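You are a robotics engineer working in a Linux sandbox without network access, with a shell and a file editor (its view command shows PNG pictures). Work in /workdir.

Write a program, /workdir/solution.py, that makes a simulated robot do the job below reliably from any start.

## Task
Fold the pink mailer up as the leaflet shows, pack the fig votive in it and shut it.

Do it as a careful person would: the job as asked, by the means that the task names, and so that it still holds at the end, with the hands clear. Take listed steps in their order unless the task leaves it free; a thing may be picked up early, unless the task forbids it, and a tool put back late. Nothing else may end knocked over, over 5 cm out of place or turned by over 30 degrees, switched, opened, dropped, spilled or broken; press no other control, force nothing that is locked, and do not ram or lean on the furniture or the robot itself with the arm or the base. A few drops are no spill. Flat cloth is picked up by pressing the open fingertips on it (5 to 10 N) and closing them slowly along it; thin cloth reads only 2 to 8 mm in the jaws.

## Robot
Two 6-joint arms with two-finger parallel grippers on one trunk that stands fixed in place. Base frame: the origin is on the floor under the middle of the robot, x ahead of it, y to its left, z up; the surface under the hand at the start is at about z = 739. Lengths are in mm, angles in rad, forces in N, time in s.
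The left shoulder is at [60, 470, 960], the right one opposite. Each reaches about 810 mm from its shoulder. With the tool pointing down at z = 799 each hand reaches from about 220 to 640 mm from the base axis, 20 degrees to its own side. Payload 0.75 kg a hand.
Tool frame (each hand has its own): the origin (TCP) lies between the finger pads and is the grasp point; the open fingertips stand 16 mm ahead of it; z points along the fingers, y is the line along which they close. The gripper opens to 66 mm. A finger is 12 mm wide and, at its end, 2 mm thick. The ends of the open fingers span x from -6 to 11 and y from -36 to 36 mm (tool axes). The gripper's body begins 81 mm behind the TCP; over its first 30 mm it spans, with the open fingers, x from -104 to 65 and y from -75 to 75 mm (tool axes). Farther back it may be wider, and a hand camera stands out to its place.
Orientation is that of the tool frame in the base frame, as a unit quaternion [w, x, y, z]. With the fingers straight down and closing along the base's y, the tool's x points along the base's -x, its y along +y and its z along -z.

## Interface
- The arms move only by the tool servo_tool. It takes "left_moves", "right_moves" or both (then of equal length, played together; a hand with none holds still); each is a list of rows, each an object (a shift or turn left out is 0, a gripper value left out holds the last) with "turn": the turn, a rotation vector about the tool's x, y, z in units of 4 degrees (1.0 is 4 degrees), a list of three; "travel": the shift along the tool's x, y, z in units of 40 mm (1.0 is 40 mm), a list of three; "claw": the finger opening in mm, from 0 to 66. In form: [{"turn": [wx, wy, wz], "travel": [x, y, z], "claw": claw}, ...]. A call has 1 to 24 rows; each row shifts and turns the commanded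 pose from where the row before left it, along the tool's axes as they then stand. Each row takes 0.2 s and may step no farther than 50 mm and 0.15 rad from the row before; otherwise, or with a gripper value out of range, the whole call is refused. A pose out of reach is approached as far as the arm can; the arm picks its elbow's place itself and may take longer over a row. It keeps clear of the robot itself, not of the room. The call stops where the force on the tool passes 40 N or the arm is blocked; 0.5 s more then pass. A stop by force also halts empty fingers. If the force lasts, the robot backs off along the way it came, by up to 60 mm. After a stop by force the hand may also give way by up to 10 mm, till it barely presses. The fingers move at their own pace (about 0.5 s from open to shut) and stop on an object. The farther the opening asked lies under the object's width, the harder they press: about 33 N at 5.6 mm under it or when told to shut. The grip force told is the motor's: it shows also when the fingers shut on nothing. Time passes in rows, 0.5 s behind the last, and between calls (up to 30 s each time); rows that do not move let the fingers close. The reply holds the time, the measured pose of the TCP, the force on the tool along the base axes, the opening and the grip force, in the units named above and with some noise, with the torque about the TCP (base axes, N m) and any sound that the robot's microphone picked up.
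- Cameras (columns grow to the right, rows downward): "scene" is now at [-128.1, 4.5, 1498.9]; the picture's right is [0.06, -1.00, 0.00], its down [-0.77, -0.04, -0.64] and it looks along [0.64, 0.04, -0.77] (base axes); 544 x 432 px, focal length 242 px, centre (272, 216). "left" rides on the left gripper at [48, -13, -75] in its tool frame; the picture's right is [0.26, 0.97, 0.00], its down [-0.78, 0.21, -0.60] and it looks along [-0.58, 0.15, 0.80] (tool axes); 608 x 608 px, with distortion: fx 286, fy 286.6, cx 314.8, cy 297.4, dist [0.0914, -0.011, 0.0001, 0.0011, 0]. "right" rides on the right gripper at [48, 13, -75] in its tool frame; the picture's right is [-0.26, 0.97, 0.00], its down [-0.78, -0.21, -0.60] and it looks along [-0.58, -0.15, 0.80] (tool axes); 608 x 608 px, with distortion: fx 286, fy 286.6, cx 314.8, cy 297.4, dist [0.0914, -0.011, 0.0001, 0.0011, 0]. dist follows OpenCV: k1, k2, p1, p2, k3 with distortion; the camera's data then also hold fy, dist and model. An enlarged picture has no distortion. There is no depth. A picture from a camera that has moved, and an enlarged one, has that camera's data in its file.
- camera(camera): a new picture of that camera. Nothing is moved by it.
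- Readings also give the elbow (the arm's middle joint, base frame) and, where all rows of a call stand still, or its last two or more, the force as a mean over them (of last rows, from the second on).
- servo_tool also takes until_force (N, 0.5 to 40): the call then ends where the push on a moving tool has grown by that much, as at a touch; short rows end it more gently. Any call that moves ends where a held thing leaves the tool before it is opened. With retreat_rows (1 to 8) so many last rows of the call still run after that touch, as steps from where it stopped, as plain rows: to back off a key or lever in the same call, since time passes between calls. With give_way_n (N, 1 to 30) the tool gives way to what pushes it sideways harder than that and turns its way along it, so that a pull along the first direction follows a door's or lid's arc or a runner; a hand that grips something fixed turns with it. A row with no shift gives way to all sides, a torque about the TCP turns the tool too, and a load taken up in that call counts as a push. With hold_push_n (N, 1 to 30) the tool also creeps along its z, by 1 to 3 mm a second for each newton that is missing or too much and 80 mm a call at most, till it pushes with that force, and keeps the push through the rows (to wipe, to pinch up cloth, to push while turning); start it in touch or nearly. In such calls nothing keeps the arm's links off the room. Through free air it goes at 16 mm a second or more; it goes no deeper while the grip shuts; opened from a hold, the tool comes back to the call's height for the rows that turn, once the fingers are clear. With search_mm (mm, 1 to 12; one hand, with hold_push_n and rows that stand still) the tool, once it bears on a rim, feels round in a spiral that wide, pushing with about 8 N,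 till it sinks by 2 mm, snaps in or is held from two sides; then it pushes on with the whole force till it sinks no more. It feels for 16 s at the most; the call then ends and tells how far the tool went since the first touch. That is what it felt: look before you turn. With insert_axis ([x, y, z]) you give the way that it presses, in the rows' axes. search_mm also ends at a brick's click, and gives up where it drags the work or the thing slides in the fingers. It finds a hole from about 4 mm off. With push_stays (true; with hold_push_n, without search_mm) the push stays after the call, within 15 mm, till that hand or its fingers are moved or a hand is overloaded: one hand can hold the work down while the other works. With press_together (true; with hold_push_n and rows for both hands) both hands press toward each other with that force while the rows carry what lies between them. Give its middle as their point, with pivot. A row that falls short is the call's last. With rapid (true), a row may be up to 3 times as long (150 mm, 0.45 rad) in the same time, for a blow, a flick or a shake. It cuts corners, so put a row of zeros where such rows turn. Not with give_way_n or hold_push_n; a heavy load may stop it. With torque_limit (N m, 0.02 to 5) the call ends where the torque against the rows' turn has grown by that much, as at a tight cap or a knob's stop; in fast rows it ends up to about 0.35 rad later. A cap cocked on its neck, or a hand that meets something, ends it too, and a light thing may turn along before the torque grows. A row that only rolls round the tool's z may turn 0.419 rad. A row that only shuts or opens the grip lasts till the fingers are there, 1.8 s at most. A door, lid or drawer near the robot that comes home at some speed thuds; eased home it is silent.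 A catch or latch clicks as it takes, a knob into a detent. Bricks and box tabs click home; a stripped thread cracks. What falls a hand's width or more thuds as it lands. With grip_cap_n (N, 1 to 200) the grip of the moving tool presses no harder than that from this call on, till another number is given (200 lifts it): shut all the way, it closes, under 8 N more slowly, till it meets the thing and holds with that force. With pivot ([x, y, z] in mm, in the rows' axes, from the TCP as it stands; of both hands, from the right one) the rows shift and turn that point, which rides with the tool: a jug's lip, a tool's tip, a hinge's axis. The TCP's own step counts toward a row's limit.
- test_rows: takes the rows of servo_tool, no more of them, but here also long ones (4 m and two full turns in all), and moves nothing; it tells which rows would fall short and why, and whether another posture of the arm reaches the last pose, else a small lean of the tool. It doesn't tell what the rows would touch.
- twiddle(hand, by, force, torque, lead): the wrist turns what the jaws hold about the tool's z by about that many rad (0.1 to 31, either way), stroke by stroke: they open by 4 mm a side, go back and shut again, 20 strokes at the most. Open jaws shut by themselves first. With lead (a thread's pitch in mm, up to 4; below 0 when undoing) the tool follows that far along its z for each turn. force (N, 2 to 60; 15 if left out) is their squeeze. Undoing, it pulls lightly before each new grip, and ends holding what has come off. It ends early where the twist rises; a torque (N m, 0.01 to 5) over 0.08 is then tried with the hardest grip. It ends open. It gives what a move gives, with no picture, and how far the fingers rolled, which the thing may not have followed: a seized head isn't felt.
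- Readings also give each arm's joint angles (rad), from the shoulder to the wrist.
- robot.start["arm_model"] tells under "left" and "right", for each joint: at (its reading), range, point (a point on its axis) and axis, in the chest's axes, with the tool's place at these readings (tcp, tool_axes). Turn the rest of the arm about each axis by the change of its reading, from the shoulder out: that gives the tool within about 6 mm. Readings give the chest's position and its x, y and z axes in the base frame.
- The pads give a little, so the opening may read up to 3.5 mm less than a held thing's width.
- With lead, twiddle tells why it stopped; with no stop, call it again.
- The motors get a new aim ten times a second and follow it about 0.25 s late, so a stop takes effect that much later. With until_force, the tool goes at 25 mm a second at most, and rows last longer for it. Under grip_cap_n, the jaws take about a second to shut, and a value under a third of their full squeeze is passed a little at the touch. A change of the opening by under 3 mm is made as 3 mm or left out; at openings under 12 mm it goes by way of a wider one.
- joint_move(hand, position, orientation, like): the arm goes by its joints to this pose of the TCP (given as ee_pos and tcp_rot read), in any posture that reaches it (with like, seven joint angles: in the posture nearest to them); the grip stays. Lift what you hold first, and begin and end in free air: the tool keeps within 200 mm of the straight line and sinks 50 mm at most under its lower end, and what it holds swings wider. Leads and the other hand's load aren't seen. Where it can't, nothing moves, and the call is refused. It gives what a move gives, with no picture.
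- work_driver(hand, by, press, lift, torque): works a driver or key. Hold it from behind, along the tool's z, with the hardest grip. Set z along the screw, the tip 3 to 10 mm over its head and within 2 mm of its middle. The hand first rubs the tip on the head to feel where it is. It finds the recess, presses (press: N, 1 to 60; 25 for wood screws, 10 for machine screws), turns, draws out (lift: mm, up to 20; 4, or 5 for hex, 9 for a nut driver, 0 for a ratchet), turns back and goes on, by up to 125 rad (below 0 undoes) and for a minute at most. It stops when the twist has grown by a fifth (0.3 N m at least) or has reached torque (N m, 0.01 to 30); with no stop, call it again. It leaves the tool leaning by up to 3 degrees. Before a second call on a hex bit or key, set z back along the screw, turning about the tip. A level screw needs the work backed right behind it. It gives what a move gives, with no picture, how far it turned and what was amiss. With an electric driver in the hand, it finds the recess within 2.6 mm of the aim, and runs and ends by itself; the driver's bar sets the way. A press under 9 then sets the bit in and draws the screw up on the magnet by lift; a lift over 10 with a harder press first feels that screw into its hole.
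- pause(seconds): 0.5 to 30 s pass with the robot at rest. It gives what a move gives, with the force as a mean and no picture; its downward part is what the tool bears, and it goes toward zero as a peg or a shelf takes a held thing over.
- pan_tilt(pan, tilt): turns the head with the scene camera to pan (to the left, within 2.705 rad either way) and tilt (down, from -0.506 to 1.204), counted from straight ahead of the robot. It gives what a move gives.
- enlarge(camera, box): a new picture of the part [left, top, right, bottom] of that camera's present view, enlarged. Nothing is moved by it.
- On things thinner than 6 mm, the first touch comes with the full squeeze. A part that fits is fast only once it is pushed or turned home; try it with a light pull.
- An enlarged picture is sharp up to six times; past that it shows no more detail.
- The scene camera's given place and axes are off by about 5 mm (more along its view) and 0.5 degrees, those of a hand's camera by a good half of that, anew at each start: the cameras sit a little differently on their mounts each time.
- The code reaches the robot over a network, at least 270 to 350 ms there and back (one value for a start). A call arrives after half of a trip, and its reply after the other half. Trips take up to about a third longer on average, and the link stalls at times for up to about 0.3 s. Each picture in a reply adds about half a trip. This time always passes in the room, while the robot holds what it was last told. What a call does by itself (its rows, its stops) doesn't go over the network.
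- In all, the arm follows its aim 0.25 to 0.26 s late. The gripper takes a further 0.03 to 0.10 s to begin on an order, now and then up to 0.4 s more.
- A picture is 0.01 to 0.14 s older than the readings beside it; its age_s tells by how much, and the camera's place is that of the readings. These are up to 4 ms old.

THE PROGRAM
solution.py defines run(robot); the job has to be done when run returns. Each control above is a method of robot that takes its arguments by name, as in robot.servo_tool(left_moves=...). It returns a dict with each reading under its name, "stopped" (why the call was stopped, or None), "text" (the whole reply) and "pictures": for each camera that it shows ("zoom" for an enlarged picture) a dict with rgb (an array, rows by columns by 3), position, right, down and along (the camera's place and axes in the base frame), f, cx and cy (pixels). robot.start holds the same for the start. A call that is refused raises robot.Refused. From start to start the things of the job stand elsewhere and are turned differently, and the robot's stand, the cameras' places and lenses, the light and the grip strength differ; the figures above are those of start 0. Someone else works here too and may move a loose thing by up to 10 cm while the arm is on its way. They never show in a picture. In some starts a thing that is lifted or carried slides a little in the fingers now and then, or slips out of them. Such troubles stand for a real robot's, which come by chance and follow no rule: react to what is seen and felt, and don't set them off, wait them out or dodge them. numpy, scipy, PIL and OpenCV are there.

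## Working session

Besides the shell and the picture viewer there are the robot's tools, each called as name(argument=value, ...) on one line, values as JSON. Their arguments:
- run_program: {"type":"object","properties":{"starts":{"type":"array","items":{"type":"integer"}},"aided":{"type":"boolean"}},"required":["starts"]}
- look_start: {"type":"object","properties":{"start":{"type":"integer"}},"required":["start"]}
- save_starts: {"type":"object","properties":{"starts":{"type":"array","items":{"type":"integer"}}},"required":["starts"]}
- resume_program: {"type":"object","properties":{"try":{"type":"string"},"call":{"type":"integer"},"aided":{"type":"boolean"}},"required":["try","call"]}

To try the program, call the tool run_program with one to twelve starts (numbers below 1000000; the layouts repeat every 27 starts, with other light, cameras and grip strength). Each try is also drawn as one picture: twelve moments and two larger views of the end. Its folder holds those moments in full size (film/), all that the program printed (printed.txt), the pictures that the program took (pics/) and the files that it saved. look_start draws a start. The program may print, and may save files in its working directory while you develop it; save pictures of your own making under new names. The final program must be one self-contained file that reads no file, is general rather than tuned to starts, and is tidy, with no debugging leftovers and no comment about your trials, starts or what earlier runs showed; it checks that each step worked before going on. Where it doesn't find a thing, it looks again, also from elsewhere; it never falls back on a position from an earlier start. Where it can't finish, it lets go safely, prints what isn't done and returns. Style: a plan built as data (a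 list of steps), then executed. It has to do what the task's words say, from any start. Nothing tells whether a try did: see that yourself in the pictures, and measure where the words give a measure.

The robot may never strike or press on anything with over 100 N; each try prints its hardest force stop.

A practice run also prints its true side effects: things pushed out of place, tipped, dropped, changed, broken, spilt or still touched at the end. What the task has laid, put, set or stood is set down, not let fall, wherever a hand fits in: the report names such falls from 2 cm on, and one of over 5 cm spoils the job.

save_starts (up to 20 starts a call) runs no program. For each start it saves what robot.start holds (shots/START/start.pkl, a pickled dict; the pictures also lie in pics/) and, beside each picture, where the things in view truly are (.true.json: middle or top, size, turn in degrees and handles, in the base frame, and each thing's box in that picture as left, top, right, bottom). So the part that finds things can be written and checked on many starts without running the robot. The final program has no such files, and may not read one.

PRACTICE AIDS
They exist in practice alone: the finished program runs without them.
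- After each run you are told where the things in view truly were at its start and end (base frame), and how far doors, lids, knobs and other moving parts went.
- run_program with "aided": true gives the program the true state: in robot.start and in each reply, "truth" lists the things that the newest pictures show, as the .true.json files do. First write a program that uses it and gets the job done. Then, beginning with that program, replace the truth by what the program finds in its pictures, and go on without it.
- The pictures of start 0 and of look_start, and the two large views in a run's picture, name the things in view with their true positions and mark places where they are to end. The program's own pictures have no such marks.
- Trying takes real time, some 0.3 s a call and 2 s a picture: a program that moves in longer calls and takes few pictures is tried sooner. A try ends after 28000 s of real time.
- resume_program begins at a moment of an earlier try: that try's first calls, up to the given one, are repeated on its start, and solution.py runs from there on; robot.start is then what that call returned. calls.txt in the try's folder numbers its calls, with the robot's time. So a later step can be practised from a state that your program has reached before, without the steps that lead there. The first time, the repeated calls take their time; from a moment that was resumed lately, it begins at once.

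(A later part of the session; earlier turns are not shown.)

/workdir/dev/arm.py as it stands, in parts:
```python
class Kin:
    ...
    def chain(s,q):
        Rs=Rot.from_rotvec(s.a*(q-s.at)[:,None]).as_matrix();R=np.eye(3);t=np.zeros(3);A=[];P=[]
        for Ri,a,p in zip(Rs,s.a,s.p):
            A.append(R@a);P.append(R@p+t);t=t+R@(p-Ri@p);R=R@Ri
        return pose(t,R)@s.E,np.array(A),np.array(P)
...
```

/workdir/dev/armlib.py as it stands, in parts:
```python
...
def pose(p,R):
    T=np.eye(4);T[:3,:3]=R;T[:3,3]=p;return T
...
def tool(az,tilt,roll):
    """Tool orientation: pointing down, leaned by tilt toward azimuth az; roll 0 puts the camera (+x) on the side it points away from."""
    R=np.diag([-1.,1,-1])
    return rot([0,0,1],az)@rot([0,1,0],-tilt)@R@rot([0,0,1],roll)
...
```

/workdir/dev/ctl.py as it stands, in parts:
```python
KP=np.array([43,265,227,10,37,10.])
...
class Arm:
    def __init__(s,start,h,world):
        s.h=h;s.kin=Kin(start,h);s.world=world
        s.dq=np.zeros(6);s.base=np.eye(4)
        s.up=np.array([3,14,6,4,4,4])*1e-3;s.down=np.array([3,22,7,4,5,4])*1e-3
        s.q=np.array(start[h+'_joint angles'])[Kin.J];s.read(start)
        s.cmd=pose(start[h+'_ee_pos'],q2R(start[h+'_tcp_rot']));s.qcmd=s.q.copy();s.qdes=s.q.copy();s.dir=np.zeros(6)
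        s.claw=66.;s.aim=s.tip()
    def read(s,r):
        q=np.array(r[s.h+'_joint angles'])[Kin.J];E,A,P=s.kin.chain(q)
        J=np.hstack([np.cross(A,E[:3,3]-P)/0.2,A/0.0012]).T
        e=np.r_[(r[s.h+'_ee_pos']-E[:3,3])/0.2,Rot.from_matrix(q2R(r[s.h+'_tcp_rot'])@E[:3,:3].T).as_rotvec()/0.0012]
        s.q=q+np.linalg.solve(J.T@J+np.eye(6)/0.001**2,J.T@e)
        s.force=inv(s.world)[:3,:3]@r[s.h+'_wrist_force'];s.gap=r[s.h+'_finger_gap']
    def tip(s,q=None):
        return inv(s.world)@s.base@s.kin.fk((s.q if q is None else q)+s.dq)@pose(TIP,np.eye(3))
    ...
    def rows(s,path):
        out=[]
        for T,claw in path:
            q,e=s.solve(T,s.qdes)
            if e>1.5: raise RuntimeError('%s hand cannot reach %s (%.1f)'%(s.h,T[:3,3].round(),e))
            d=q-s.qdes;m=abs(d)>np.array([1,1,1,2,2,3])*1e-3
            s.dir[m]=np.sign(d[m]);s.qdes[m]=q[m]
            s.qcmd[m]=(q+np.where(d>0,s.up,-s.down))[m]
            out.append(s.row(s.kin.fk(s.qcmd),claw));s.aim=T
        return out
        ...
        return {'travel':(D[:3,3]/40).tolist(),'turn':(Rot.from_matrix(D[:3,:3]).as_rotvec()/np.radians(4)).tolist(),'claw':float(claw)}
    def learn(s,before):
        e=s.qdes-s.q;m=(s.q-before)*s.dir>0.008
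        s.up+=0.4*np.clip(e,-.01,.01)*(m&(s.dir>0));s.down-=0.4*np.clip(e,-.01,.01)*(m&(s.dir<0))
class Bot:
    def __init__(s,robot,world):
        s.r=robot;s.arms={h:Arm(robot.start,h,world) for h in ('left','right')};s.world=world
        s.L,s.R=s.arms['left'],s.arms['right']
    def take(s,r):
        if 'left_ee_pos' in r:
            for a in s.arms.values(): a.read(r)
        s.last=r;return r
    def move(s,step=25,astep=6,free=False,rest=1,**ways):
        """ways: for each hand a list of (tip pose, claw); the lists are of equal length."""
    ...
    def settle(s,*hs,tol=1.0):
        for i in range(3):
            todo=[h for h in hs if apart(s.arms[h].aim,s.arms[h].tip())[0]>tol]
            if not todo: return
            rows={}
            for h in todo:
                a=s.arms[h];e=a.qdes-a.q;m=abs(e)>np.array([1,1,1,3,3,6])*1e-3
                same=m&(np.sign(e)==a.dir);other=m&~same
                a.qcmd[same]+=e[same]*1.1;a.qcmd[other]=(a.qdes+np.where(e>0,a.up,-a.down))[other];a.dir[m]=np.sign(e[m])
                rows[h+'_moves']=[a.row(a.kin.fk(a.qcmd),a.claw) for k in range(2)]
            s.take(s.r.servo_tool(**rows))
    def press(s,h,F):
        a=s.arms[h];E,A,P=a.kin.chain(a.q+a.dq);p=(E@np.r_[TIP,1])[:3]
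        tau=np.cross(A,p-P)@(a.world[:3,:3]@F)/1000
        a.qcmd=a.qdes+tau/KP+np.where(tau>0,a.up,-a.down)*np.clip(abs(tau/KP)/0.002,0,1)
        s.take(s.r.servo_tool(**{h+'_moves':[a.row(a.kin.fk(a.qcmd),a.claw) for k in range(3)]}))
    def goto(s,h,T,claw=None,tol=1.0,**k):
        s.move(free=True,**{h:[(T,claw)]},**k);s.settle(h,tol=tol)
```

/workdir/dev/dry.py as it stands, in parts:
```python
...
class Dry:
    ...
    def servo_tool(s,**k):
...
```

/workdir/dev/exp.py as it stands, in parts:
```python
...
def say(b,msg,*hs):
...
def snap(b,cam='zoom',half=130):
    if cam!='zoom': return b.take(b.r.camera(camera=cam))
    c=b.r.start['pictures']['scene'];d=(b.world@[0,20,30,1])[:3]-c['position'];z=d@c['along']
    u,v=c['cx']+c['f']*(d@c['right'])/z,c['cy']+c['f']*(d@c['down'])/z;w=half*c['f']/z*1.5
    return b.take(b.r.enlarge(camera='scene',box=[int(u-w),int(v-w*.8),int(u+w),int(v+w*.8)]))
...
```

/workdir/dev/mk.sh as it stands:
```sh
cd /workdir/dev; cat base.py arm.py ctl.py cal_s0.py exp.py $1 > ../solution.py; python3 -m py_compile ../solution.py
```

```bash
cd /workdir/dev; python3 - <<'E'
s=open('arm.py').read()
s+='''    def weight(s,q):
        """Gravity torque on each joint, from rough link masses."""
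        E,A,P=s.chain(q);c=np.vstack([(P[1:5]+P[2:6])/2,(E@[-20,0,-100,1])[:3]]);m=[0.8,0.8,0.4,0.12,0.6]
        return np.array([sum(np.cross(c[k]-P[j],[0,0,-0.00981*m[k]])@A[j] for k in range(max(j-1,0),5)) for j in range(6)])
'''
open('arm.py','w').write(s)
s=open('ctl.py').read()
s=s.replace("        s.up=np.array([3,14,6,4,4,4])*1e-3;s.down=np.array([3,22,7,4,5,4])*1e-3\n","""        s.lag=np.array([[0,0,2.5],[0,3,21],[0,0,8],[0,0,3.5],[0,0,4],[0,0,4]])*1e-3
        s.cov=np.array([np.diag(np.square(v)) for v in np.array([[3,0,1],[8,1,3],[8,1,3],[5,0,1.5],[5,3,1.5],[5,0,1.5]])*1e-3])
""")
s=s.replace("s.claw=66.;","s.g0=s.kin.weight(s.q);s.claw=66.;")
s=s.replace("s.qcmd[m]=(q+np.where(d>0,s.up,-s.down))[m]","s.qcmd[m]=s.lead(q,s.dir)[m]")
a=s.index("    def learn(");b=s.index("class Bot")
s=s[:a]+'''    def terms(s,q,d): return np.column_stack([np.ones(6),s.kin.weight(q)-s.g0,-d])
    def lead(s,q,d): return q-(s.terms(q,d)*s.lag).sum(1)
    def learn(s,before):
        H=s.terms(s.q,s.dir);s.cov[:,0,0]+=0.0007**2
        for j in np.flatnonzero(((s.q-before)*s.dir>0.002)&(abs(s.q-s.qdes)<0.03)&s.ran):
            k=s.cov[j]@H[j]/(H[j]@s.cov[j]@H[j]+0.003**2)
            s.lag[j]+=k*(s.q[j]-s.qcmd[j]-H[j]@s.lag[j]);s.cov[j]-=np.outer(k,H[j]@s.cov[j])
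'''.replace("&s.ran","")+s[b:]
s=s.replace("(a.qdes+np.where(e>0,a.up,-a.down))[other]","a.lead(a.qdes,np.sign(e))[other]")
s=s.replace("""            s.take(s.r.servo_tool(**rows))
""","""            before={h:s.arms[h].q.copy() for h in todo}
            s.take(s.r.servo_tool(**rows))
            for h in todo: s.arms[h].learn(before[h])
""")
s=s.replace("a.qcmd=a.qdes+tau/KP+np.where(tau>0,a.up,-a.down)*np.clip(abs(tau/KP)/0.002,0,1)","a.dir=np.clip(tau/KP/0.002,-1,1);a.qcmd=a.lead(a.qdes,a.dir)+tau/KP")
open('ctl.py','w').write(s)
E
cat > e5.py <<'E'
def go(b):
    R=lambda v,z,u=35:P([u,v,z],90,15,90)
    b.move(left=[(P([-60,30,120],-10,20,0),0)],right=[(R(-140,120),0)],free=True)
    b.goto('right',R(-90,40));b.goto('right',R(-130,60));b.goto('left',P([-90,20,60],-10,20,0));b.goto('left',P([-45,20,80],-10,20,0))
    for v in [-30,-95,-130]:
        b.goto('right',R(v,12));say(b,'R','right')
        for z in [6,3,0,-3]:
            b.move(right=[(R(v,z),0)],step=2);say(b,'down','right')
        b.goto('right',R(v,30));say(b,'R','right')
    b.goto('left',P([-45,20,15],-10,20,0))
    b.move(left=[(P([-45,20,4.5],-10,20,0),0)],step=3);say(b,'touch','left');b.press('left',[0,0,-10]);say(b,'press','left')
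    b.goto('right',R(-122,10));b.goto('right',R(-122,2));say(b,'R','right')
    for v in [-118,-115,-112]:
        b.move(right=[(R(v,1.5),0)],step=1);say(b,'in','right')
    snap(b,'right')
    def arc(a,r): return R(-56.5-r*np.cos(np.radians(a)),1.5+r*np.sin(np.radians(a)))
    for a in [3,6,10,15,20,30,45]:
        b.move(right=[(arc(a,55-a/8),0)],step=1);say(b,'arc %d'%a,'right')
    snap(b)
    for a in [60,90,120,150]:
        b.move(right=[(arc(k,48),0) for k in range(45,a+1,15)],step=5);say(b,'arc %d'%a,'right')
        b.move(right=[(arc(k,48),0) for k in range(a,14,-15)],step=8);say(b,' back')
    snap(b)
    b.take(b.r.pause(seconds=30));say(b,' wait')
    print((b.R.lag*1000).round(1).T)
E
sh mk.sh e5.py; python3 dry.py 2>&1 | tail -1
```

```text
dry ok 70 calls 68 s
```

run_program(starts=[0], aided=true)

```text
start 0: the program ran to its end; ended at 157 s after 74 calls; force stops 0; side effects: vt mailer is still touched; picture: runs/012_start0/film.png
truly, at the start (base frame, mm): pink mailer middle [392.0, 53.0, 742.0], turned -45.0 degrees; fig votive middle [608.0, -151.0, 768.0], turned 139.0 degrees; pink mailer inside top [395.0, 56.0, 744.0], turned -45.0 degrees; pink mailer left back ear middle [375.0, 191.0, 743.0], turned to -0.0 degrees (shut 90.0, open 0.0); pink mailer left lid wing middle [444.0, 244.0, 743.0], turned to 0.0 degrees (shut 90.0, open 0.0); pink mailer left outer wall middle [309.0, 137.0, 742.0], turned to -0.0 degrees (shut 90.0, open 0.0); pink mailer left wall top middle [286.0, 160.0, 742.0], turned to -0.0 degrees (shut 90.0, open 0.0); pink mailer back wall middle [453.0, 114.0, 743.0], turned to 0.2 degrees (shut 90.0, open 0.0); pink mailer left inner wall middle [263.0, 183.0, 742.0], turned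 to -0.0 degrees (shut 90.0, open 0.0); grey silicone mat middle [482.0, 125.0, 741.0], turned -135.0 degrees; pink mailer lid middle [513.0, 174.0, 743.0], turned to 0.1 degrees (shut 90.0, open 0.0); pink mailer right front ear middle [410.0, -84.0, 742.0], turned to 0.0 degrees (shut 90.0, open 0.0); pink mailer front wall middle [332.0, -7.0, 742.0], turned to 0.0 degrees (shut 90.0, open 0.0); pink mailer left front ear middle [255.0, 71.0, 742.0], turned to 0.0 degrees (shut 90.0, open 0.0); pink mailer tuck flap middle [570.0, 231.0, 744.0], turned to -0.0 degrees (shut 90.0, open 0.0); pink mailer right outer wall middle [476.0, -30.0, 742.0], turned to -0.0 degrees (shut 90.0, open 0.0)
truly, at the end (base frame, mm): pink mailer middle [392.0, 55.0, 742.0], turned -45.0 degrees; fig votive middle [607.0, -151.0, 768.0], turned 139.0 degrees; pink mailer inside top [395.0, 58.0, 744.0], turned -45.0 degrees; pink mailer front wall middle [332.0, -6.0, 742.0], turned to 0.8 degrees (shut 90.0, open 0.0); pink mailer left outer wall middle [308.0, 138.0, 742.0], turned to 0.1 degrees (shut 90.0, open 0.0); pink mailer right front ear middle [411.0, -83.0, 742.0], turned to 0.0 degrees (shut 90.0, open 0.0); pink mailer back wall middle [453.0, 116.0, 743.0], turned to 0.4 degrees (shut 90.0, open 0.0); pink mailer left back ear middle [373.0, 192.0, 743.0], turned to 0.0 degrees (shut 90.0, open 0.0); pink mailer left wall top middle [285.0, 161.0, 742.0], turned to -0.0 degrees (shut 90.0, open 0.0); grey silicone mat middle [481.0, 125.0, 741.0], turned -135.0 degrees; pink mailer left front ear middle [254.0, 72.0, 742.0], turned to 0.0 degrees (shut 90.0, open 0.0); pink mailer left inner wall middle [262.0, 184.0, 742.0], turned to -0.0 degrees (shut 90.0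, open 0.0); pink mailer right outer wall middle [476.0, -28.0, 742.0], turned to 0.1 degrees (shut 90.0, open 0.0); pink mailer lid middle [512.0, 176.0, 743.0], turned to -0.0 degrees (shut 90.0, open 0.0); pink mailer right wall top middle [499.0, -51.0, 742.0], turned to -0.0 degrees (shut 90.0, open 0.0); pink mailer left lid wing middle [442.0, 246.0, 743.0], turned to 0.0 degrees (shut 90.0, open 0.0)
truly, parts that move: pink mailer left back ear turns from 90 (shut) to 0 (open) degrees: -0 at the start, -0 to -0 on the way, 0 at the end; pink mailer left lid wing turns from 90 (shut) to 0 (open) degrees: 0 at the start, 0 to 0 on the way, 0 at the end; pink mailer left outer wall turns from 90 (shut) to 0 (open) degrees: -0 at the start, -0 to 0.1 on the way, 0.1 at the end; pink mailer left wall top turns from 90 (shut) to 0 (open) degrees: -0 at the start, -0 to -0 on the way, -0 at the end; pink mailer back wall turns from 90 (shut) to 0 (open) degrees: 0.2 at the start, 0.2 to 0.4 on the way, 0.4 at the end; pink mailer left inner wall turns from 90 (shut) to 0 (open) degrees: -0 at the start, -0 to -0 on the way, -0 at the end; pink mailer lid turns from 90 (shut) to 0 (open) degrees: 0.1 at the start, 0 to 0.1 on the way, -0 at the end; pink mailer right front ear turns from 90 (shut) to 0 (open) degrees: 0 at the start, 0 to 0 on the way, 0 at the end
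-95.1, 12.2] e[-0.7, -0.1, 0.2] F[-2, 4, -4]
down box [0, 0, 1] 0/0 | r [33.7, -94.5, 6.3] e[-1.3, 0.5, 0.3] F[2, -4, 2]
down box [0, 0, 1] 0/0 | r [33.8, -94.6, 4.8] e[-1.2, 0.4, 1.8] F[2, -9, 6]
down box [0, 0, 1] 0/0 | r [33.6, -93.4, 4.7] e[-1.4, 1.6, 4.7] F[1, -5, 8]
down box [0, 0, 1] 0/0 | r [33.7, -93.1, 4.4] e[-1.3, 1.9, 7.4] F[4, -17, 14]
R box [0, 0, 1] 0/0 | r [35.7, -95.3, 30.3] e[0.7, -0.3, 0.3] F[-2, 10, -4]
R box [0, 0, 1] 0/0 | r [34.9, -129.6, 12.1] e[-0.1, 0.4, 0.1] F[-1, 1, -5]
down box [0, 0, 1] 0/0 | r [35.2, -129.6, 6.0] e[0.2, 0.4, -0.0] F[2, -3, 4]
down box [0, 0, 1] 0/0 | r [35.2, -129.3, 2.4] e[0.2, 0.7, -0.6] F[0, -4, 3]
down box [0, 0, 1] 0/0 | r [35.1, -128.9, 1.0] e[0.1, 1.1, 1.0] F[2, -8, 8]
down box [0, 0, 1] 0/0 | r [35.1, -128.9, 1.0] e[0.1, 1.1, 4.0] F[3, -12, 14]
R box [0, 0, 1] 0/0 | r [35.4, -130.0, 30.8] e[0.4, -0.0, 0.8] F[-2, 9, -5]
touch box [0, 0, 1] 0/0 | l [-45.5, 20.1, 5.1] e[-0.5, 0.1, 0.6] F[1, -1, 4]
press box [0, 0, 1] 0/0 | l [-46.5, 20.1, 4.3] e[-1.5, 0.1, -0.2] F[6, 0, 9]
R box [-1, 1, 1] 0/0 | r [34.6, -122.1, 3.1] e[-0.4, -0.1, 1.1] F[0, 1, -3]
in box [-1, 1, 1] 0/0 | r [34.5, -118.6, 2.2] e[-0.5, -0.6, 0.7] F[2, -15, 7]
in box [-1, 1, 1] 0/0 | r [34.6, -116.3, 2.4] e[-0.4, -1.3, 0.9] F[2, -12, 6]
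in box [-1, 1, 1] 0/0 | r [34.5, -114.9, 2.2] e[-0.5, -2.9, 0.7] F[3, -18, 11]
arc 3 box [-1, 1, 1] 0/0 | r [34.4, -114.8, 2.6] e[-0.6, -3.8, -1.8] F[1, -8, -4]
arc 6 box [-1, 1, 1] 0/0 f=1 | r [34.5, -114.8, 3.3] e[-0.5, -4.4, -3.9] F[0, -7, -6]
arc 10 box [-1, 1, 1] 0/0 f=2 | r [34.7, -114.7, 4.7] e[-0.3, -5.2, -6.2] F[1, -4, -7]
arc 15 box [-1, 1, 1] 0/0 | r [36.4, -109.6, 14.3] e[1.4, -1.8, -0.9] F[-1, -1, -4]
arc 20 box [-1, 1, 1] 0/0 | r [36.0, -105.9, 18.6] e[1.0, -0.1, -0.9] F[1, -2, -5]
arc 30 box [-1, 1, 1] 0/0 | r [35.3, -101.9, 25.3] e[0.3, -1.0, -1.8] F[0, -1, -5]
arc 45 box [-1, 1, 1] 0/0 | r [35.4, -92.4, 34.8] e[0.4, -1.0, -1.6] F[1, -9, 2]
arc 60 box [-1, 1, 1] 0/0 | r [35.4, -81.5, 41.5] e[0.4, -1.0, -1.6] F[2, -11, 1]
 back box [-1, 1, 1] 0/0 
arc 90 box [-1, 1, 1] 0/0 | r [35.6, -57.4, 48.3] e[0.6, -0.9, -1.2] F[3, -12, 1]
 back box [-1, 1, 1] 0/0 
arc 120 box [-1, 1, 1] 0/0 | r [34.1, -33.5, 42.1] e[-0.9, -1.0, -1.0] F[2, -12, 1]
 back box [-1, 1, 1] 0/0 
arc 150 box [-1, 1, 1] 0/0 | r [34.7, -16.4, 23.8] e[-0.3, -1.5, -1.7] F[2, -13, 3]
 back box [-1, 1, 1] 0/0 
 wait box [-1, 1, 1] 0/0 
[[-0.4  4.5 -4.8 -0.9  8.1 -0.1]
 [ 0.   3.  -0.9  0.   0.3  0. ]
 [ 1.9 21.6  6.7  1.   3.5  2.1]]
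```

```bash
cd /workdir/dev; cat >> exp.py <<'E'
def F(p,az,tilt,roll,gap):
    """Pose that puts the lower finger's inner tip edge at p."""
    R=tool(az,tilt,roll);y=R[:,1]*np.sign(R[2,1]);return pose(np.array(p)+y*gap/2,R)
def low(b,h):
    T=b.arms[h].tip();y=T[:3,1]*np.sign(T[2,1]);return (T[:3,3]-y*b.arms[h].gap/2).round(1).tolist()
E
cat > e6.py <<'E'
def go(b):
    g=45;R=lambda v,z,u=35:F([u,v,z],90,20,90,g)
    b.move(left=[(P([-60,30,120],-10,20,0),0)],right=[(R(-140,120),g)],free=True)
    b.goto('right',R(-90,40));b.goto('right',R(-130,60));b.goto('left',P([-90,20,60],-10,20,0));b.goto('left',P([-45,20,80],-10,20,0))
    b.goto('left',P([-45,20,15],-10,20,0))
    b.move(left=[(P([-45,20,4.5],-10,20,0),0)],step=3);b.press('left',[0,0,-12]);say(b,'press','left')
    b.goto('right',R(-120,10));b.move(right=[(R(-120,0.5),g)],step=2);say(b,'R %s'%low(b,'right'))
    for v in [-116,-113,-111]:
        b.move(right=[(R(v,0.5),g)],step=1);say(b,'in %s'%low(b,'right'),'right')
    snap(b,'right')
    def arc(a,r): return R(-56.5-r*np.cos(np.radians(a)),1+r*np.sin(np.radians(a)))
    for a in [3,6,9,12,15,20,30,45]:
        b.move(right=[(arc(a,54-a/8),g)],step=3);say(b,'arc %d %s'%(a,low(b,'right')),'right')
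        if a in(9,20): snap(b,'right')
    snap(b,'right')
    for a in [60,90,110]:
        b.move(right=[(arc(k,48),g) for k in list(range(45,a,15))+[a]],step=5);say(b,'arc %d'%a,'right')
        b.move(right=[(arc(k,48),g) for k in range(a,14,-15)],step=8);say(b,' back')
    snap(b)
    b.take(b.r.pause(seconds=30));say(b,' wait')
E
sh mk.sh e6.py; python3 dry.py 2>&1 | tail -3
```

```text
dry ok 42 calls 37 s
```

run_program(starts=[0], aided=true)

```text
start 0: the program ran to its end; ended at 88 s after 34 calls; force stops 0; side effects: vt mailer is still touched; picture: runs/013_start0/film.png
truly, at the start (base frame, mm): pink mailer middle [392.0, 53.0, 742.0], turned -45.0 degrees; fig votive middle [608.0, -151.0, 768.0], turned 139.0 degrees; pink mailer inside top [395.0, 56.0, 744.0], turned -45.0 degrees; pink mailer left back ear middle [375.0, 191.0, 743.0], turned to -0.0 degrees (shut 90.0, open 0.0); pink mailer left lid wing middle [444.0, 244.0, 743.0], turned to 0.0 degrees (shut 90.0, open 0.0); pink mailer left outer wall middle [309.0, 137.0, 742.0], turned to -0.0 degrees (shut 90.0, open 0.0); pink mailer left wall top middle [286.0, 160.0, 742.0], turned to -0.0 degrees (shut 90.0, open 0.0); pink mailer back wall middle [453.0, 114.0, 743.0], turned to 0.2 degrees (shut 90.0, open 0.0); pink mailer left inner wall middle [263.0, 183.0, 742.0], turned to -0.0 degrees (shut 90.0, open 0.0); grey silicone mat middle [482.0, 125.0, 741.0], turned -135.0 degrees; pink mailer lid middle [513.0, 174.0, 743.0], turned to 0.1 degrees (shut 90.0, open 0.0); pink mailer right front ear middle [410.0, -84.0, 742.0], turned to 0.0 degrees (shut 90.0, open 0.0); pink mailer front wall middle [332.0, -7.0, 742.0], turned to 0.0 degrees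 (shut 90.0, open 0.0); pink mailer left front ear middle [255.0, 71.0, 742.0], turned to 0.0 degrees (shut 90.0, open 0.0); pink mailer tuck flap middle [570.0, 231.0, 744.0], turned to -0.0 degrees (shut 90.0, open 0.0); pink mailer right outer wall middle [476.0, -30.0, 742.0], turned to -0.0 degrees (shut 90.0, open 0.0)
truly, at the end (base frame, mm): pink mailer middle [392.0, 55.0, 742.0], turned -45.0 degrees; fig votive middle [608.0, -151.0, 768.0], turned 139.0 degrees; pink mailer inside top [395.0, 58.0, 744.0], turned -45.0 degrees; pink mailer front wall middle [332.0, -6.0, 742.0], turned to 0.2 degrees (shut 90.0, open 0.0); pink mailer left outer wall middle [308.0, 138.0, 742.0], turned to 0.1 degrees (shut 90.0, open 0.0); pink mailer right front ear middle [411.0, -82.0, 742.0], turned to 0.0 degrees (shut 90.0, open 0.0); pink mailer back wall middle [452.0, 116.0, 743.0], turned to 0.4 degrees (shut 90.0, open 0.0); pink mailer left back ear middle [373.0, 192.0, 743.0], turned to 0.0 degrees (shut 90.0, open 0.0); pink mailer left wall top middle [284.0, 161.0, 742.0], turned to -0.0 degrees (shut 90.0, open 0.0); grey silicone mat middle [481.0, 125.0, 741.0], turned -135.0 degrees; pink mailer left front ear middle [254.0, 72.0, 742.0], turned to 0.0 degrees (shut 90.0, open 0.0); pink mailer right outer wall middle [476.0, -28.0, 742.0], turned to 0.1 degrees (shut 90.0, open 0.0); pink mailer left inner wall middle [261.0, 184.0, 742.0], turned to -0.0 degrees (shut 90.0, open 0.0); pink mailer right wall top middle [499.0, -51.0, 742.0], turned to -0.0 degrees (shut 90.0, open 0.0); pink mailer lid middle [511.0, 176.0, 743.0], turned to -0.0 degrees (shut 90.0, open 0.0); pink mailer left lid wing middle [442.0, 246.0, 743.0], turned to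 0.0 degrees (shut 90.0, open 0.0)
truly, parts that move: pink mailer left back ear turns from 90 (shut) to 0 (open) degrees: -0 at the start, -0 to -0 on the way, 0 at the end; pink mailer left lid wing turns from 90 (shut) to 0 (open) degrees: 0 at the start, 0 to 0 on the way, 0 at the end; pink mailer left outer wall turns from 90 (shut) to 0 (open) degrees: -0 at the start, -0 to 0.1 on the way, 0.1 at the end; pink mailer left wall top turns from 90 (shut) to 0 (open) degrees: -0 at the start, -0 to -0 on the way, -0 at the end; pink mailer back wall turns from 90 (shut) to 0 (open) degrees: 0.2 at the start, 0.2 to 0.4 on the way, 0.4 at the end; pink mailer left inner wall turns from 90 (shut) to 0 (open) degrees: -0 at the start, -0 to -0 on the way, -0 at the end; pink mailer lid turns from 90 (shut) to 0 (open) degrees: 0.1 at the start, 0 to 0.1 on the way, -0 at the end; pink mailer right front ear turns from 90 (shut) to 0 (open) degrees: 0 at the start, 0 to 0 on the way, 0 at the end
press box [-1, 1, 1] 0/0 | l [-47.5, 19.6, 4.3] e[-2.5, -0.4, -0.2] F[5, -1, 13]
R [35.7, -119.8, 2.7] box [-1, 1, 1] 0/0 
in [35.2, -117.0, 2.8] box [-1, 1, 1] 0/0 | r [35.3, -95.7, 10.5] e[0.3, -0.9, 2.3] F[2, -11, 3]
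in [34.8, -114.5, 2.6] box [-1, 1, 1] 0/0 | r [34.9, -93.3, 10.2] e[-0.1, -1.4, 2.0] F[2, -11, 5]
in [35.0, -114.0, 2.5] box [-1, 1, 1] 0/0 | r [35.1, -92.5, 10.1] e[0.1, -2.7, 1.9] F[3, -15, 6]
arc 3 [35.1, -114.2, 3.0] box [-1, 1, 1] 0/0 | r [35.2, -92.6, 10.5] e[0.2, -3.7, -1.0] F[1, -8, -4]
arc 6 [35.0, -113.9, 3.6] box [-1, 1, 1] 0/0 f=1 | r [35.0, -92.4, 11.1] e[0.0, -4.0, -3.2] F[1, -6, -4]
arc 9 [35.0, -114.1, 5.3] box [-1, 1, 1] 0/0 f=3 | r [35.0, -92.6, 12.7] e[0.0, -5.0, -4.3] F[0, -4, -7]
arc 12 [35.0, -113.8, 6.8] box [-1, 1, 1] 0/0 f=4 | r [35.0, -92.2, 14.1] e[0.0, -5.5, -5.5] F[2, -7, -6]
arc 15 [35.1, -113.6, 7.9] box [-1, 1, 1] 0/0 f=5 | r [35.1, -91.9, 15.2] e[0.1, -6.2, -7.0] F[-1, -6, -7]
arc 20 [35.1, -113.1, 10.0] box [-1, 1, 1] 0/0 f=7 | r [35.2, -91.4, 17.1] e[0.2, -7.7, -9.2] F[1, -8, -7]
arc 30 [35.8, -100.7, 26.1] box [-1, 1, 1] 0/0 | r [35.8, -79.5, 33.8] e[0.8, -0.7, -0.1] F[0, -2, -5]
arc 45 [34.6, -91.2, 36.5] box [-1, 1, 1] 0/0 | r [34.7, -70.0, 44.2] e[-0.3, -0.5, 1.3] F[2, -10, 2]
arc 60 box [-1, 1, 1] 0/0 | r [34.8, -60.4, 51.4] e[-0.2, -1.0, 1.1] F[2, -11, 2]
 back box [-1, 1, 1] 0/0 
arc 90 box [-1, 1, 1] 0/0 | r [34.2, -35.5, 58.8] e[-0.8, -0.1, 2.1] F[3, -12, 2]
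 back box [-1, 1, 1] 0/0 
arc 110 box [-1, 1, 1] 0/0 | r [35.1, -19.4, 56.1] e[0.1, -0.4, 2.3] F[2, -12, 1]
 back box [-1, 1, 1] 0/0 
 wait box [-1, 1, 1] 0/0
```

```bash
cd /workdir; ls; ls dev runs; cat dev/base.py dev/arm.py dev/ctl.py
```

```text
__pycache__
dev
geo.py
pics
runs
shots
solution.py
start0
summ.py
dev:
an3.py
an4.py
an5.py
an6.py
arm.py
armlib.py
base.py
cal0.py
cal1.py
cal2.py
cal3.py
cal4.py
cal_s0.py
calviews.pkl
ctl.py
dry.py
e1.py
e2.py
e3.py
e4.py
e5.py
e6.py
exp.py
fing.py
fit0.py
kin.py
mk.sh
ov.py
plan2.py
sheet.py
views.pkl
vis.py

runs:
002_start1
004_start0
005_start0
006_start0
007_start0
008_start0
009_start0
010_start0
011_start0
012_start0
013_start0
import numpy as np, cv2, json, pickle
from scipy.spatial.transform import Rotation as Rot
def q2R(q): return Rot.from_quat([q[1],q[2],q[3],q[0]]).as_matrix()
def R2q(R):
    x,y,z,w=Rot.from_matrix(R).as_quat(); return [float(w),float(x),float(y),float(z)]
def rot(axis,deg):
    a=np.array(axis,float); return Rot.from_rotvec(a/np.linalg.norm(a)*np.radians(deg)).as_matrix()
def pose(p,R):
    T=np.eye(4);T[:3,:3]=R;T[:3,3]=p;return T
def frame(z,y):
    z=np.array(z,float);z/=np.linalg.norm(z);y=np.array(y,float);y=y-z*(y@z);y/=np.linalg.norm(y)
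    return np.column_stack([np.cross(y,z),y,z])
def rows_to(T0,T1,claw=None,step=30,astep=0.1,n=None):
    p0,R0,p1,R1=T0[:3,3],T0[:3,:3],T1[:3,3],T1[:3,:3]
    rv=Rot.from_matrix(R0.T@R1).as_rotvec()
    if n is None: n=int(max(1,np.ceil(np.linalg.norm(p1-p0)/step),np.ceil(np.linalg.norm(rv)/astep)))
    rows=[];R=R0
    for i in range(n):
        r={'travel':(R.T@(p1-p0)/n/40).tolist(),'turn':(rv/n/np.radians(4)).tolist()}
        if claw is not None: r['claw']=float(claw)
        rows.append(r); R=R@Rot.from_rotvec(rv/n).as_matrix()
    return rows
class Rec:
    def __init__(s,robot):
        s.r=robot;s.log=[];s.last=dict(robot.start);s.Refused=robot.Refused;s.start=robot.start
        s.log.append(('start',{},s.slim(robot.start)))
    def slim(s,r):
        d=dict(r);d.pop('text',None)
        d['pictures']={k:{**{a:b for a,b in p.items() if a!='rgb'},'png':cv2.imencode('.jpg',p['rgb'][:,:,::-1],[1,96])[1]} for k,p in r.get('pictures',{}).items()}
        return d
    def __getattr__(s,n):
        def f(**k):
            r=getattr(s.r,n)(**k); s.log.append((n,k,s.slim(r))); s.last.update(r); return r
        return f
    def T(s,h): return pose(s.last[h+'_ee_pos'],q2R(s.last[h+'_tcp_rot']))
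    def save(s): pickle.dump(s.log,open('log.pkl','wb'))
def truth_box(st):
    for t in st['truth']:
        if t['name']=='pink mailer': return pose([t['centre'][0],t['centre'][1],741.],rot([0,0,1],t['yaw']))
def tool(az,tilt,roll):
    """Tool orientation: pointing down, leaned by tilt toward azimuth az; roll 0 puts the camera (+x) on the side it points away from."""
    R=np.diag([-1.,1,-1])
    return rot([0,0,1],az)@rot([0,1,0],-tilt)@R@rot([0,0,1],roll)
class Kin:
    """Forward and inverse kinematics of one arm, from the robot's own arm model."""
    J=[0,1,3,4,5,6]
    def __init__(s,start,h):
        m=start['arm_model'][h]
        C=pose(start['chest position'],Rot.from_matrix(np.array(start['chest axes']).T).as_matrix())
        s.at=np.array(m['at'])[s.J];s.range=np.array(m['range'])[s.J]
        a=np.array(m['axis'])[s.J]@C[:3,:3].T;s.a=a/np.linalg.norm(a,axis=1,keepdims=True)
        s.p=np.array(m['point'])[s.J]@C[:3,:3].T+C[:3,3]
        s.E=C@pose(m['tcp'],Rot.from_matrix(np.array(m['tool_axes']).T).as_matrix())
    def chain(s,q):
        Rs=Rot.from_rotvec(s.a*(q-s.at)[:,None]).as_matrix();R=np.eye(3);t=np.zeros(3);A=[];P=[]
        for Ri,a,p in zip(Rs,s.a,s.p):
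            A.append(R@a);P.append(R@p+t);t=t+R@(p-Ri@p);R=R@Ri
        return pose(t,R)@s.E,np.array(A),np.array(P)
    def fk(s,q): return s.chain(q)[0]
    def ik(s,T,q,it=30):
        q=np.array(q,float)
        for i in range(it):
            E,A,P=s.chain(q)
            e=np.r_[T[:3,3]-E[:3,3],200*Rot.from_matrix(T[:3,:3]@E[:3,:3].T).as_rotvec()]
            if np.linalg.norm(e)<0.02: break
            J=np.hstack([np.cross(A,E[:3,3]-P),200*A]).T
            d=np.linalg.solve(J.T@J+25*np.eye(6),J.T@e);d*=min(1,0.4/abs(d).max())
            q=np.clip(q+d,s.range[:,0],s.range[:,1])
        return q,np.linalg.norm(e)
    def weight(s,q):
        """Gravity torque on each joint, from rough link masses."""
        E,A,P=s.chain(q);c=np.vstack([(P[1:5]+P[2:6])/2,(E@[-20,0,-100,1])[:3]]);m=[0.8,0.8,0.4,0.12,0.6]
        return np.array([sum(np.cross(c[k]-P[j],[0,0,-0.00981*m[k]])@A[j] for k in range(max(j-1,0),5)) for j in range(6)])
KP=np.array([43,265,227,10,37,10.])
TIP=np.array([3.7,0,16.])
def inv(T): return np.linalg.inv(T)
def between(A,B,t):
    rv=Rot.from_matrix(A[:3,:3].T@B[:3,:3]).as_rotvec()
    return pose(A[:3,3]+(B[:3,3]-A[:3,3])*t,A[:3,:3]@Rot.from_rotvec(rv*t).as_matrix())
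def apart(A,B): return np.linalg.norm(A[:3,3]-B[:3,3]),Rot.from_matrix(A[:3,:3].T@B[:3,:3]).magnitude()
class Arm:
    def __init__(s,start,h,world):
        s.h=h;s.kin=Kin(start,h);s.world=world
        s.dq=np.zeros(6);s.base=np.eye(4)
        s.lag=np.array([[0,0,2.5],[0,3,21],[0,0,8],[0,0,3.5],[0,0,4],[0,0,4]])*1e-3
        s.cov=np.array([np.diag(np.square(v)) for v in np.array([[3,0,1],[8,1,3],[8,1,3],[5,0,1.5],[5,3,1.5],[5,0,1.5]])*1e-3])
        s.q=np.array(start[h+'_joint angles'])[Kin.J];s.read(start)
        s.cmd=pose(start[h+'_ee_pos'],q2R(start[h+'_tcp_rot']));s.qcmd=s.q.copy();s.qdes=s.q.copy();s.dir=np.zeros(6)
        s.g0=s.kin.weight(s.q);s.claw=66.;s.aim=s.tip()
    def read(s,r):
        q=np.array(r[s.h+'_joint angles'])[Kin.J];E,A,P=s.kin.chain(q)
        J=np.hstack([np.cross(A,E[:3,3]-P)/0.2,A/0.0012]).T
        e=np.r_[(r[s.h+'_ee_pos']-E[:3,3])/0.2,Rot.from_matrix(q2R(r[s.h+'_tcp_rot'])@E[:3,:3].T).as_rotvec()/0.0012]
        s.q=q+np.linalg.solve(J.T@J+np.eye(6)/0.001**2,J.T@e)
        s.force=inv(s.world)[:3,:3]@r[s.h+'_wrist_force'];s.gap=r[s.h+'_finger_gap']
    def tip(s,q=None):
        return inv(s.world)@s.base@s.kin.fk((s.q if q is None else q)+s.dq)@pose(TIP,np.eye(3))
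    def solve(s,T,q):
        q,e=s.kin.ik(inv(s.base)@s.world@T@pose(-TIP,np.eye(3)),q+s.dq);return q-s.dq,e
    def rows(s,path):
        out=[]
        for T,claw in path:
            q,e=s.solve(T,s.qdes)
            if e>1.5: raise RuntimeError('%s hand cannot reach %s (%.1f)'%(s.h,T[:3,3].round(),e))
            d=q-s.qdes;m=abs(d)>np.array([1,1,1,2,2,3])*1e-3
            s.dir[m]=np.sign(d[m]);s.qdes[m]=q[m]
            s.qcmd[m]=s.lead(q,s.dir)[m]
            out.append(s.row(s.kin.fk(s.qcmd),claw));s.aim=T
        return out
    def row(s,C,claw):
        d,a=apart(s.cmd,C);C=between(s.cmd,C,min(1,49/max(d,1e-9),0.147/max(a,1e-9)))
        D=inv(s.cmd)@C;s.cmd=C;s.claw=claw
        return {'travel':(D[:3,3]/40).tolist(),'turn':(Rot.from_matrix(D[:3,:3]).as_rotvec()/np.radians(4)).tolist(),'claw':float(claw)}
    def terms(s,q,d): return np.column_stack([np.ones(6),s.kin.weight(q)-s.g0,-d])
    def lead(s,q,d): return q-(s.terms(q,d)*s.lag).sum(1)
    def learn(s,before):
        H=s.terms(s.q,s.dir);s.cov[:,0,0]+=0.0007**2
        for j in np.flatnonzero(((s.q-before)*s.dir>0.002)&(abs(s.q-s.qdes)<0.03)):
            k=s.cov[j]@H[j]/(H[j]@s.cov[j]@H[j]+0.003**2)
            s.lag[j]+=k*(s.q[j]-s.qcmd[j]-H[j]@s.lag[j]);s.cov[j]-=np.outer(k,H[j]@s.cov[j])
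class Bot:
    def __init__(s,robot,world):
        s.r=robot;s.arms={h:Arm(robot.start,h,world) for h in ('left','right')};s.world=world
        s.L,s.R=s.arms['left'],s.arms['right']
    def take(s,r):
        if 'left_ee_pos' in r:
            for a in s.arms.values(): a.read(r)
        s.last=r;return r
    def move(s,step=25,astep=6,free=False,rest=1,**ways):
        """ways: for each hand a list of (tip pose, claw); the lists are of equal length."""
        paths={h:[] for h in ways};at={h:(s.arms[h].aim,s.arms[h].claw) for h in ways}
        for i in range(len(next(iter(ways.values())))):
            n=1
            for h in ways:
                d,a=apart(at[h][0],ways[h][i][0]);n=max(n,int(np.ceil(d/step)),int(np.ceil(np.degrees(a)/astep)))
            for h in ways:
                T,c=ways[h][i];c=at[h][1] if c is None else c
                paths[h]+=[(between(at[h][0],T,k/n),at[h][1]+(c-at[h][1])*k/n) for k in range(1,n+1)];at[h]=(T,c)
        for h in ways: paths[h]+=[paths[h][-1]]*rest
        before={h:s.arms[h].q.copy() for h in ways}
        for i in range(0,len(paths[h]),24):
            r=s.take(s.r.servo_tool(**{h+'_moves':s.arms[h].rows(paths[h][i:i+24]) for h in ways}))
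            if r['stopped']: print('STOPPED',r['stopped'])
            if 'heard' in r['text'] or 'sound' in r['text']: print('SOUND',[l for l in r['text'].split('\n') if 'heard' in l or 'sound' in l])
        if free:
            for h in ways: s.arms[h].learn(before[h])
    def settle(s,*hs,tol=1.0):
        for i in range(3):
            todo=[h for h in hs if apart(s.arms[h].aim,s.arms[h].tip())[0]>tol]
            if not todo: return
            rows={}
            for h in todo:
                a=s.arms[h];e=a.qdes-a.q;m=abs(e)>np.array([1,1,1,3,3,6])*1e-3
                same=m&(np.sign(e)==a.dir);other=m&~same
                a.qcmd[same]+=e[same]*1.1;a.qcmd[other]=a.lead(a.qdes,np.sign(e))[other];a.dir[m]=np.sign(e[m])
                rows[h+'_moves']=[a.row(a.kin.fk(a.qcmd),a.claw) for k in range(2)]
            before={h:s.arms[h].q.copy() for h in todo}
            s.take(s.r.servo_tool(**rows))
            for h in todo: s.arms[h].learn(before[h])
    def press(s,h,F):
        a=s.arms[h];E,A,P=a.kin.chain(a.q+a.dq);p=(E@np.r_[TIP,1])[:3]
        tau=np.cross(A,p-P)@(a.world[:3,:3]@F)/1000
        a.dir=np.clip(tau/KP/0.002,-1,1);a.qcmd=a.lead(a.qdes,a.dir)+tau/KP
        s.take(s.r.servo_tool(**{h+'_moves':[a.row(a.kin.fk(a.qcmd),a.claw) for k in range(3)]}))
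    def goto(s,h,T,claw=None,tol=1.0,**k):
        s.move(free=True,**{h:[(T,claw)]},**k);s.settle(h,tol=tol)
```

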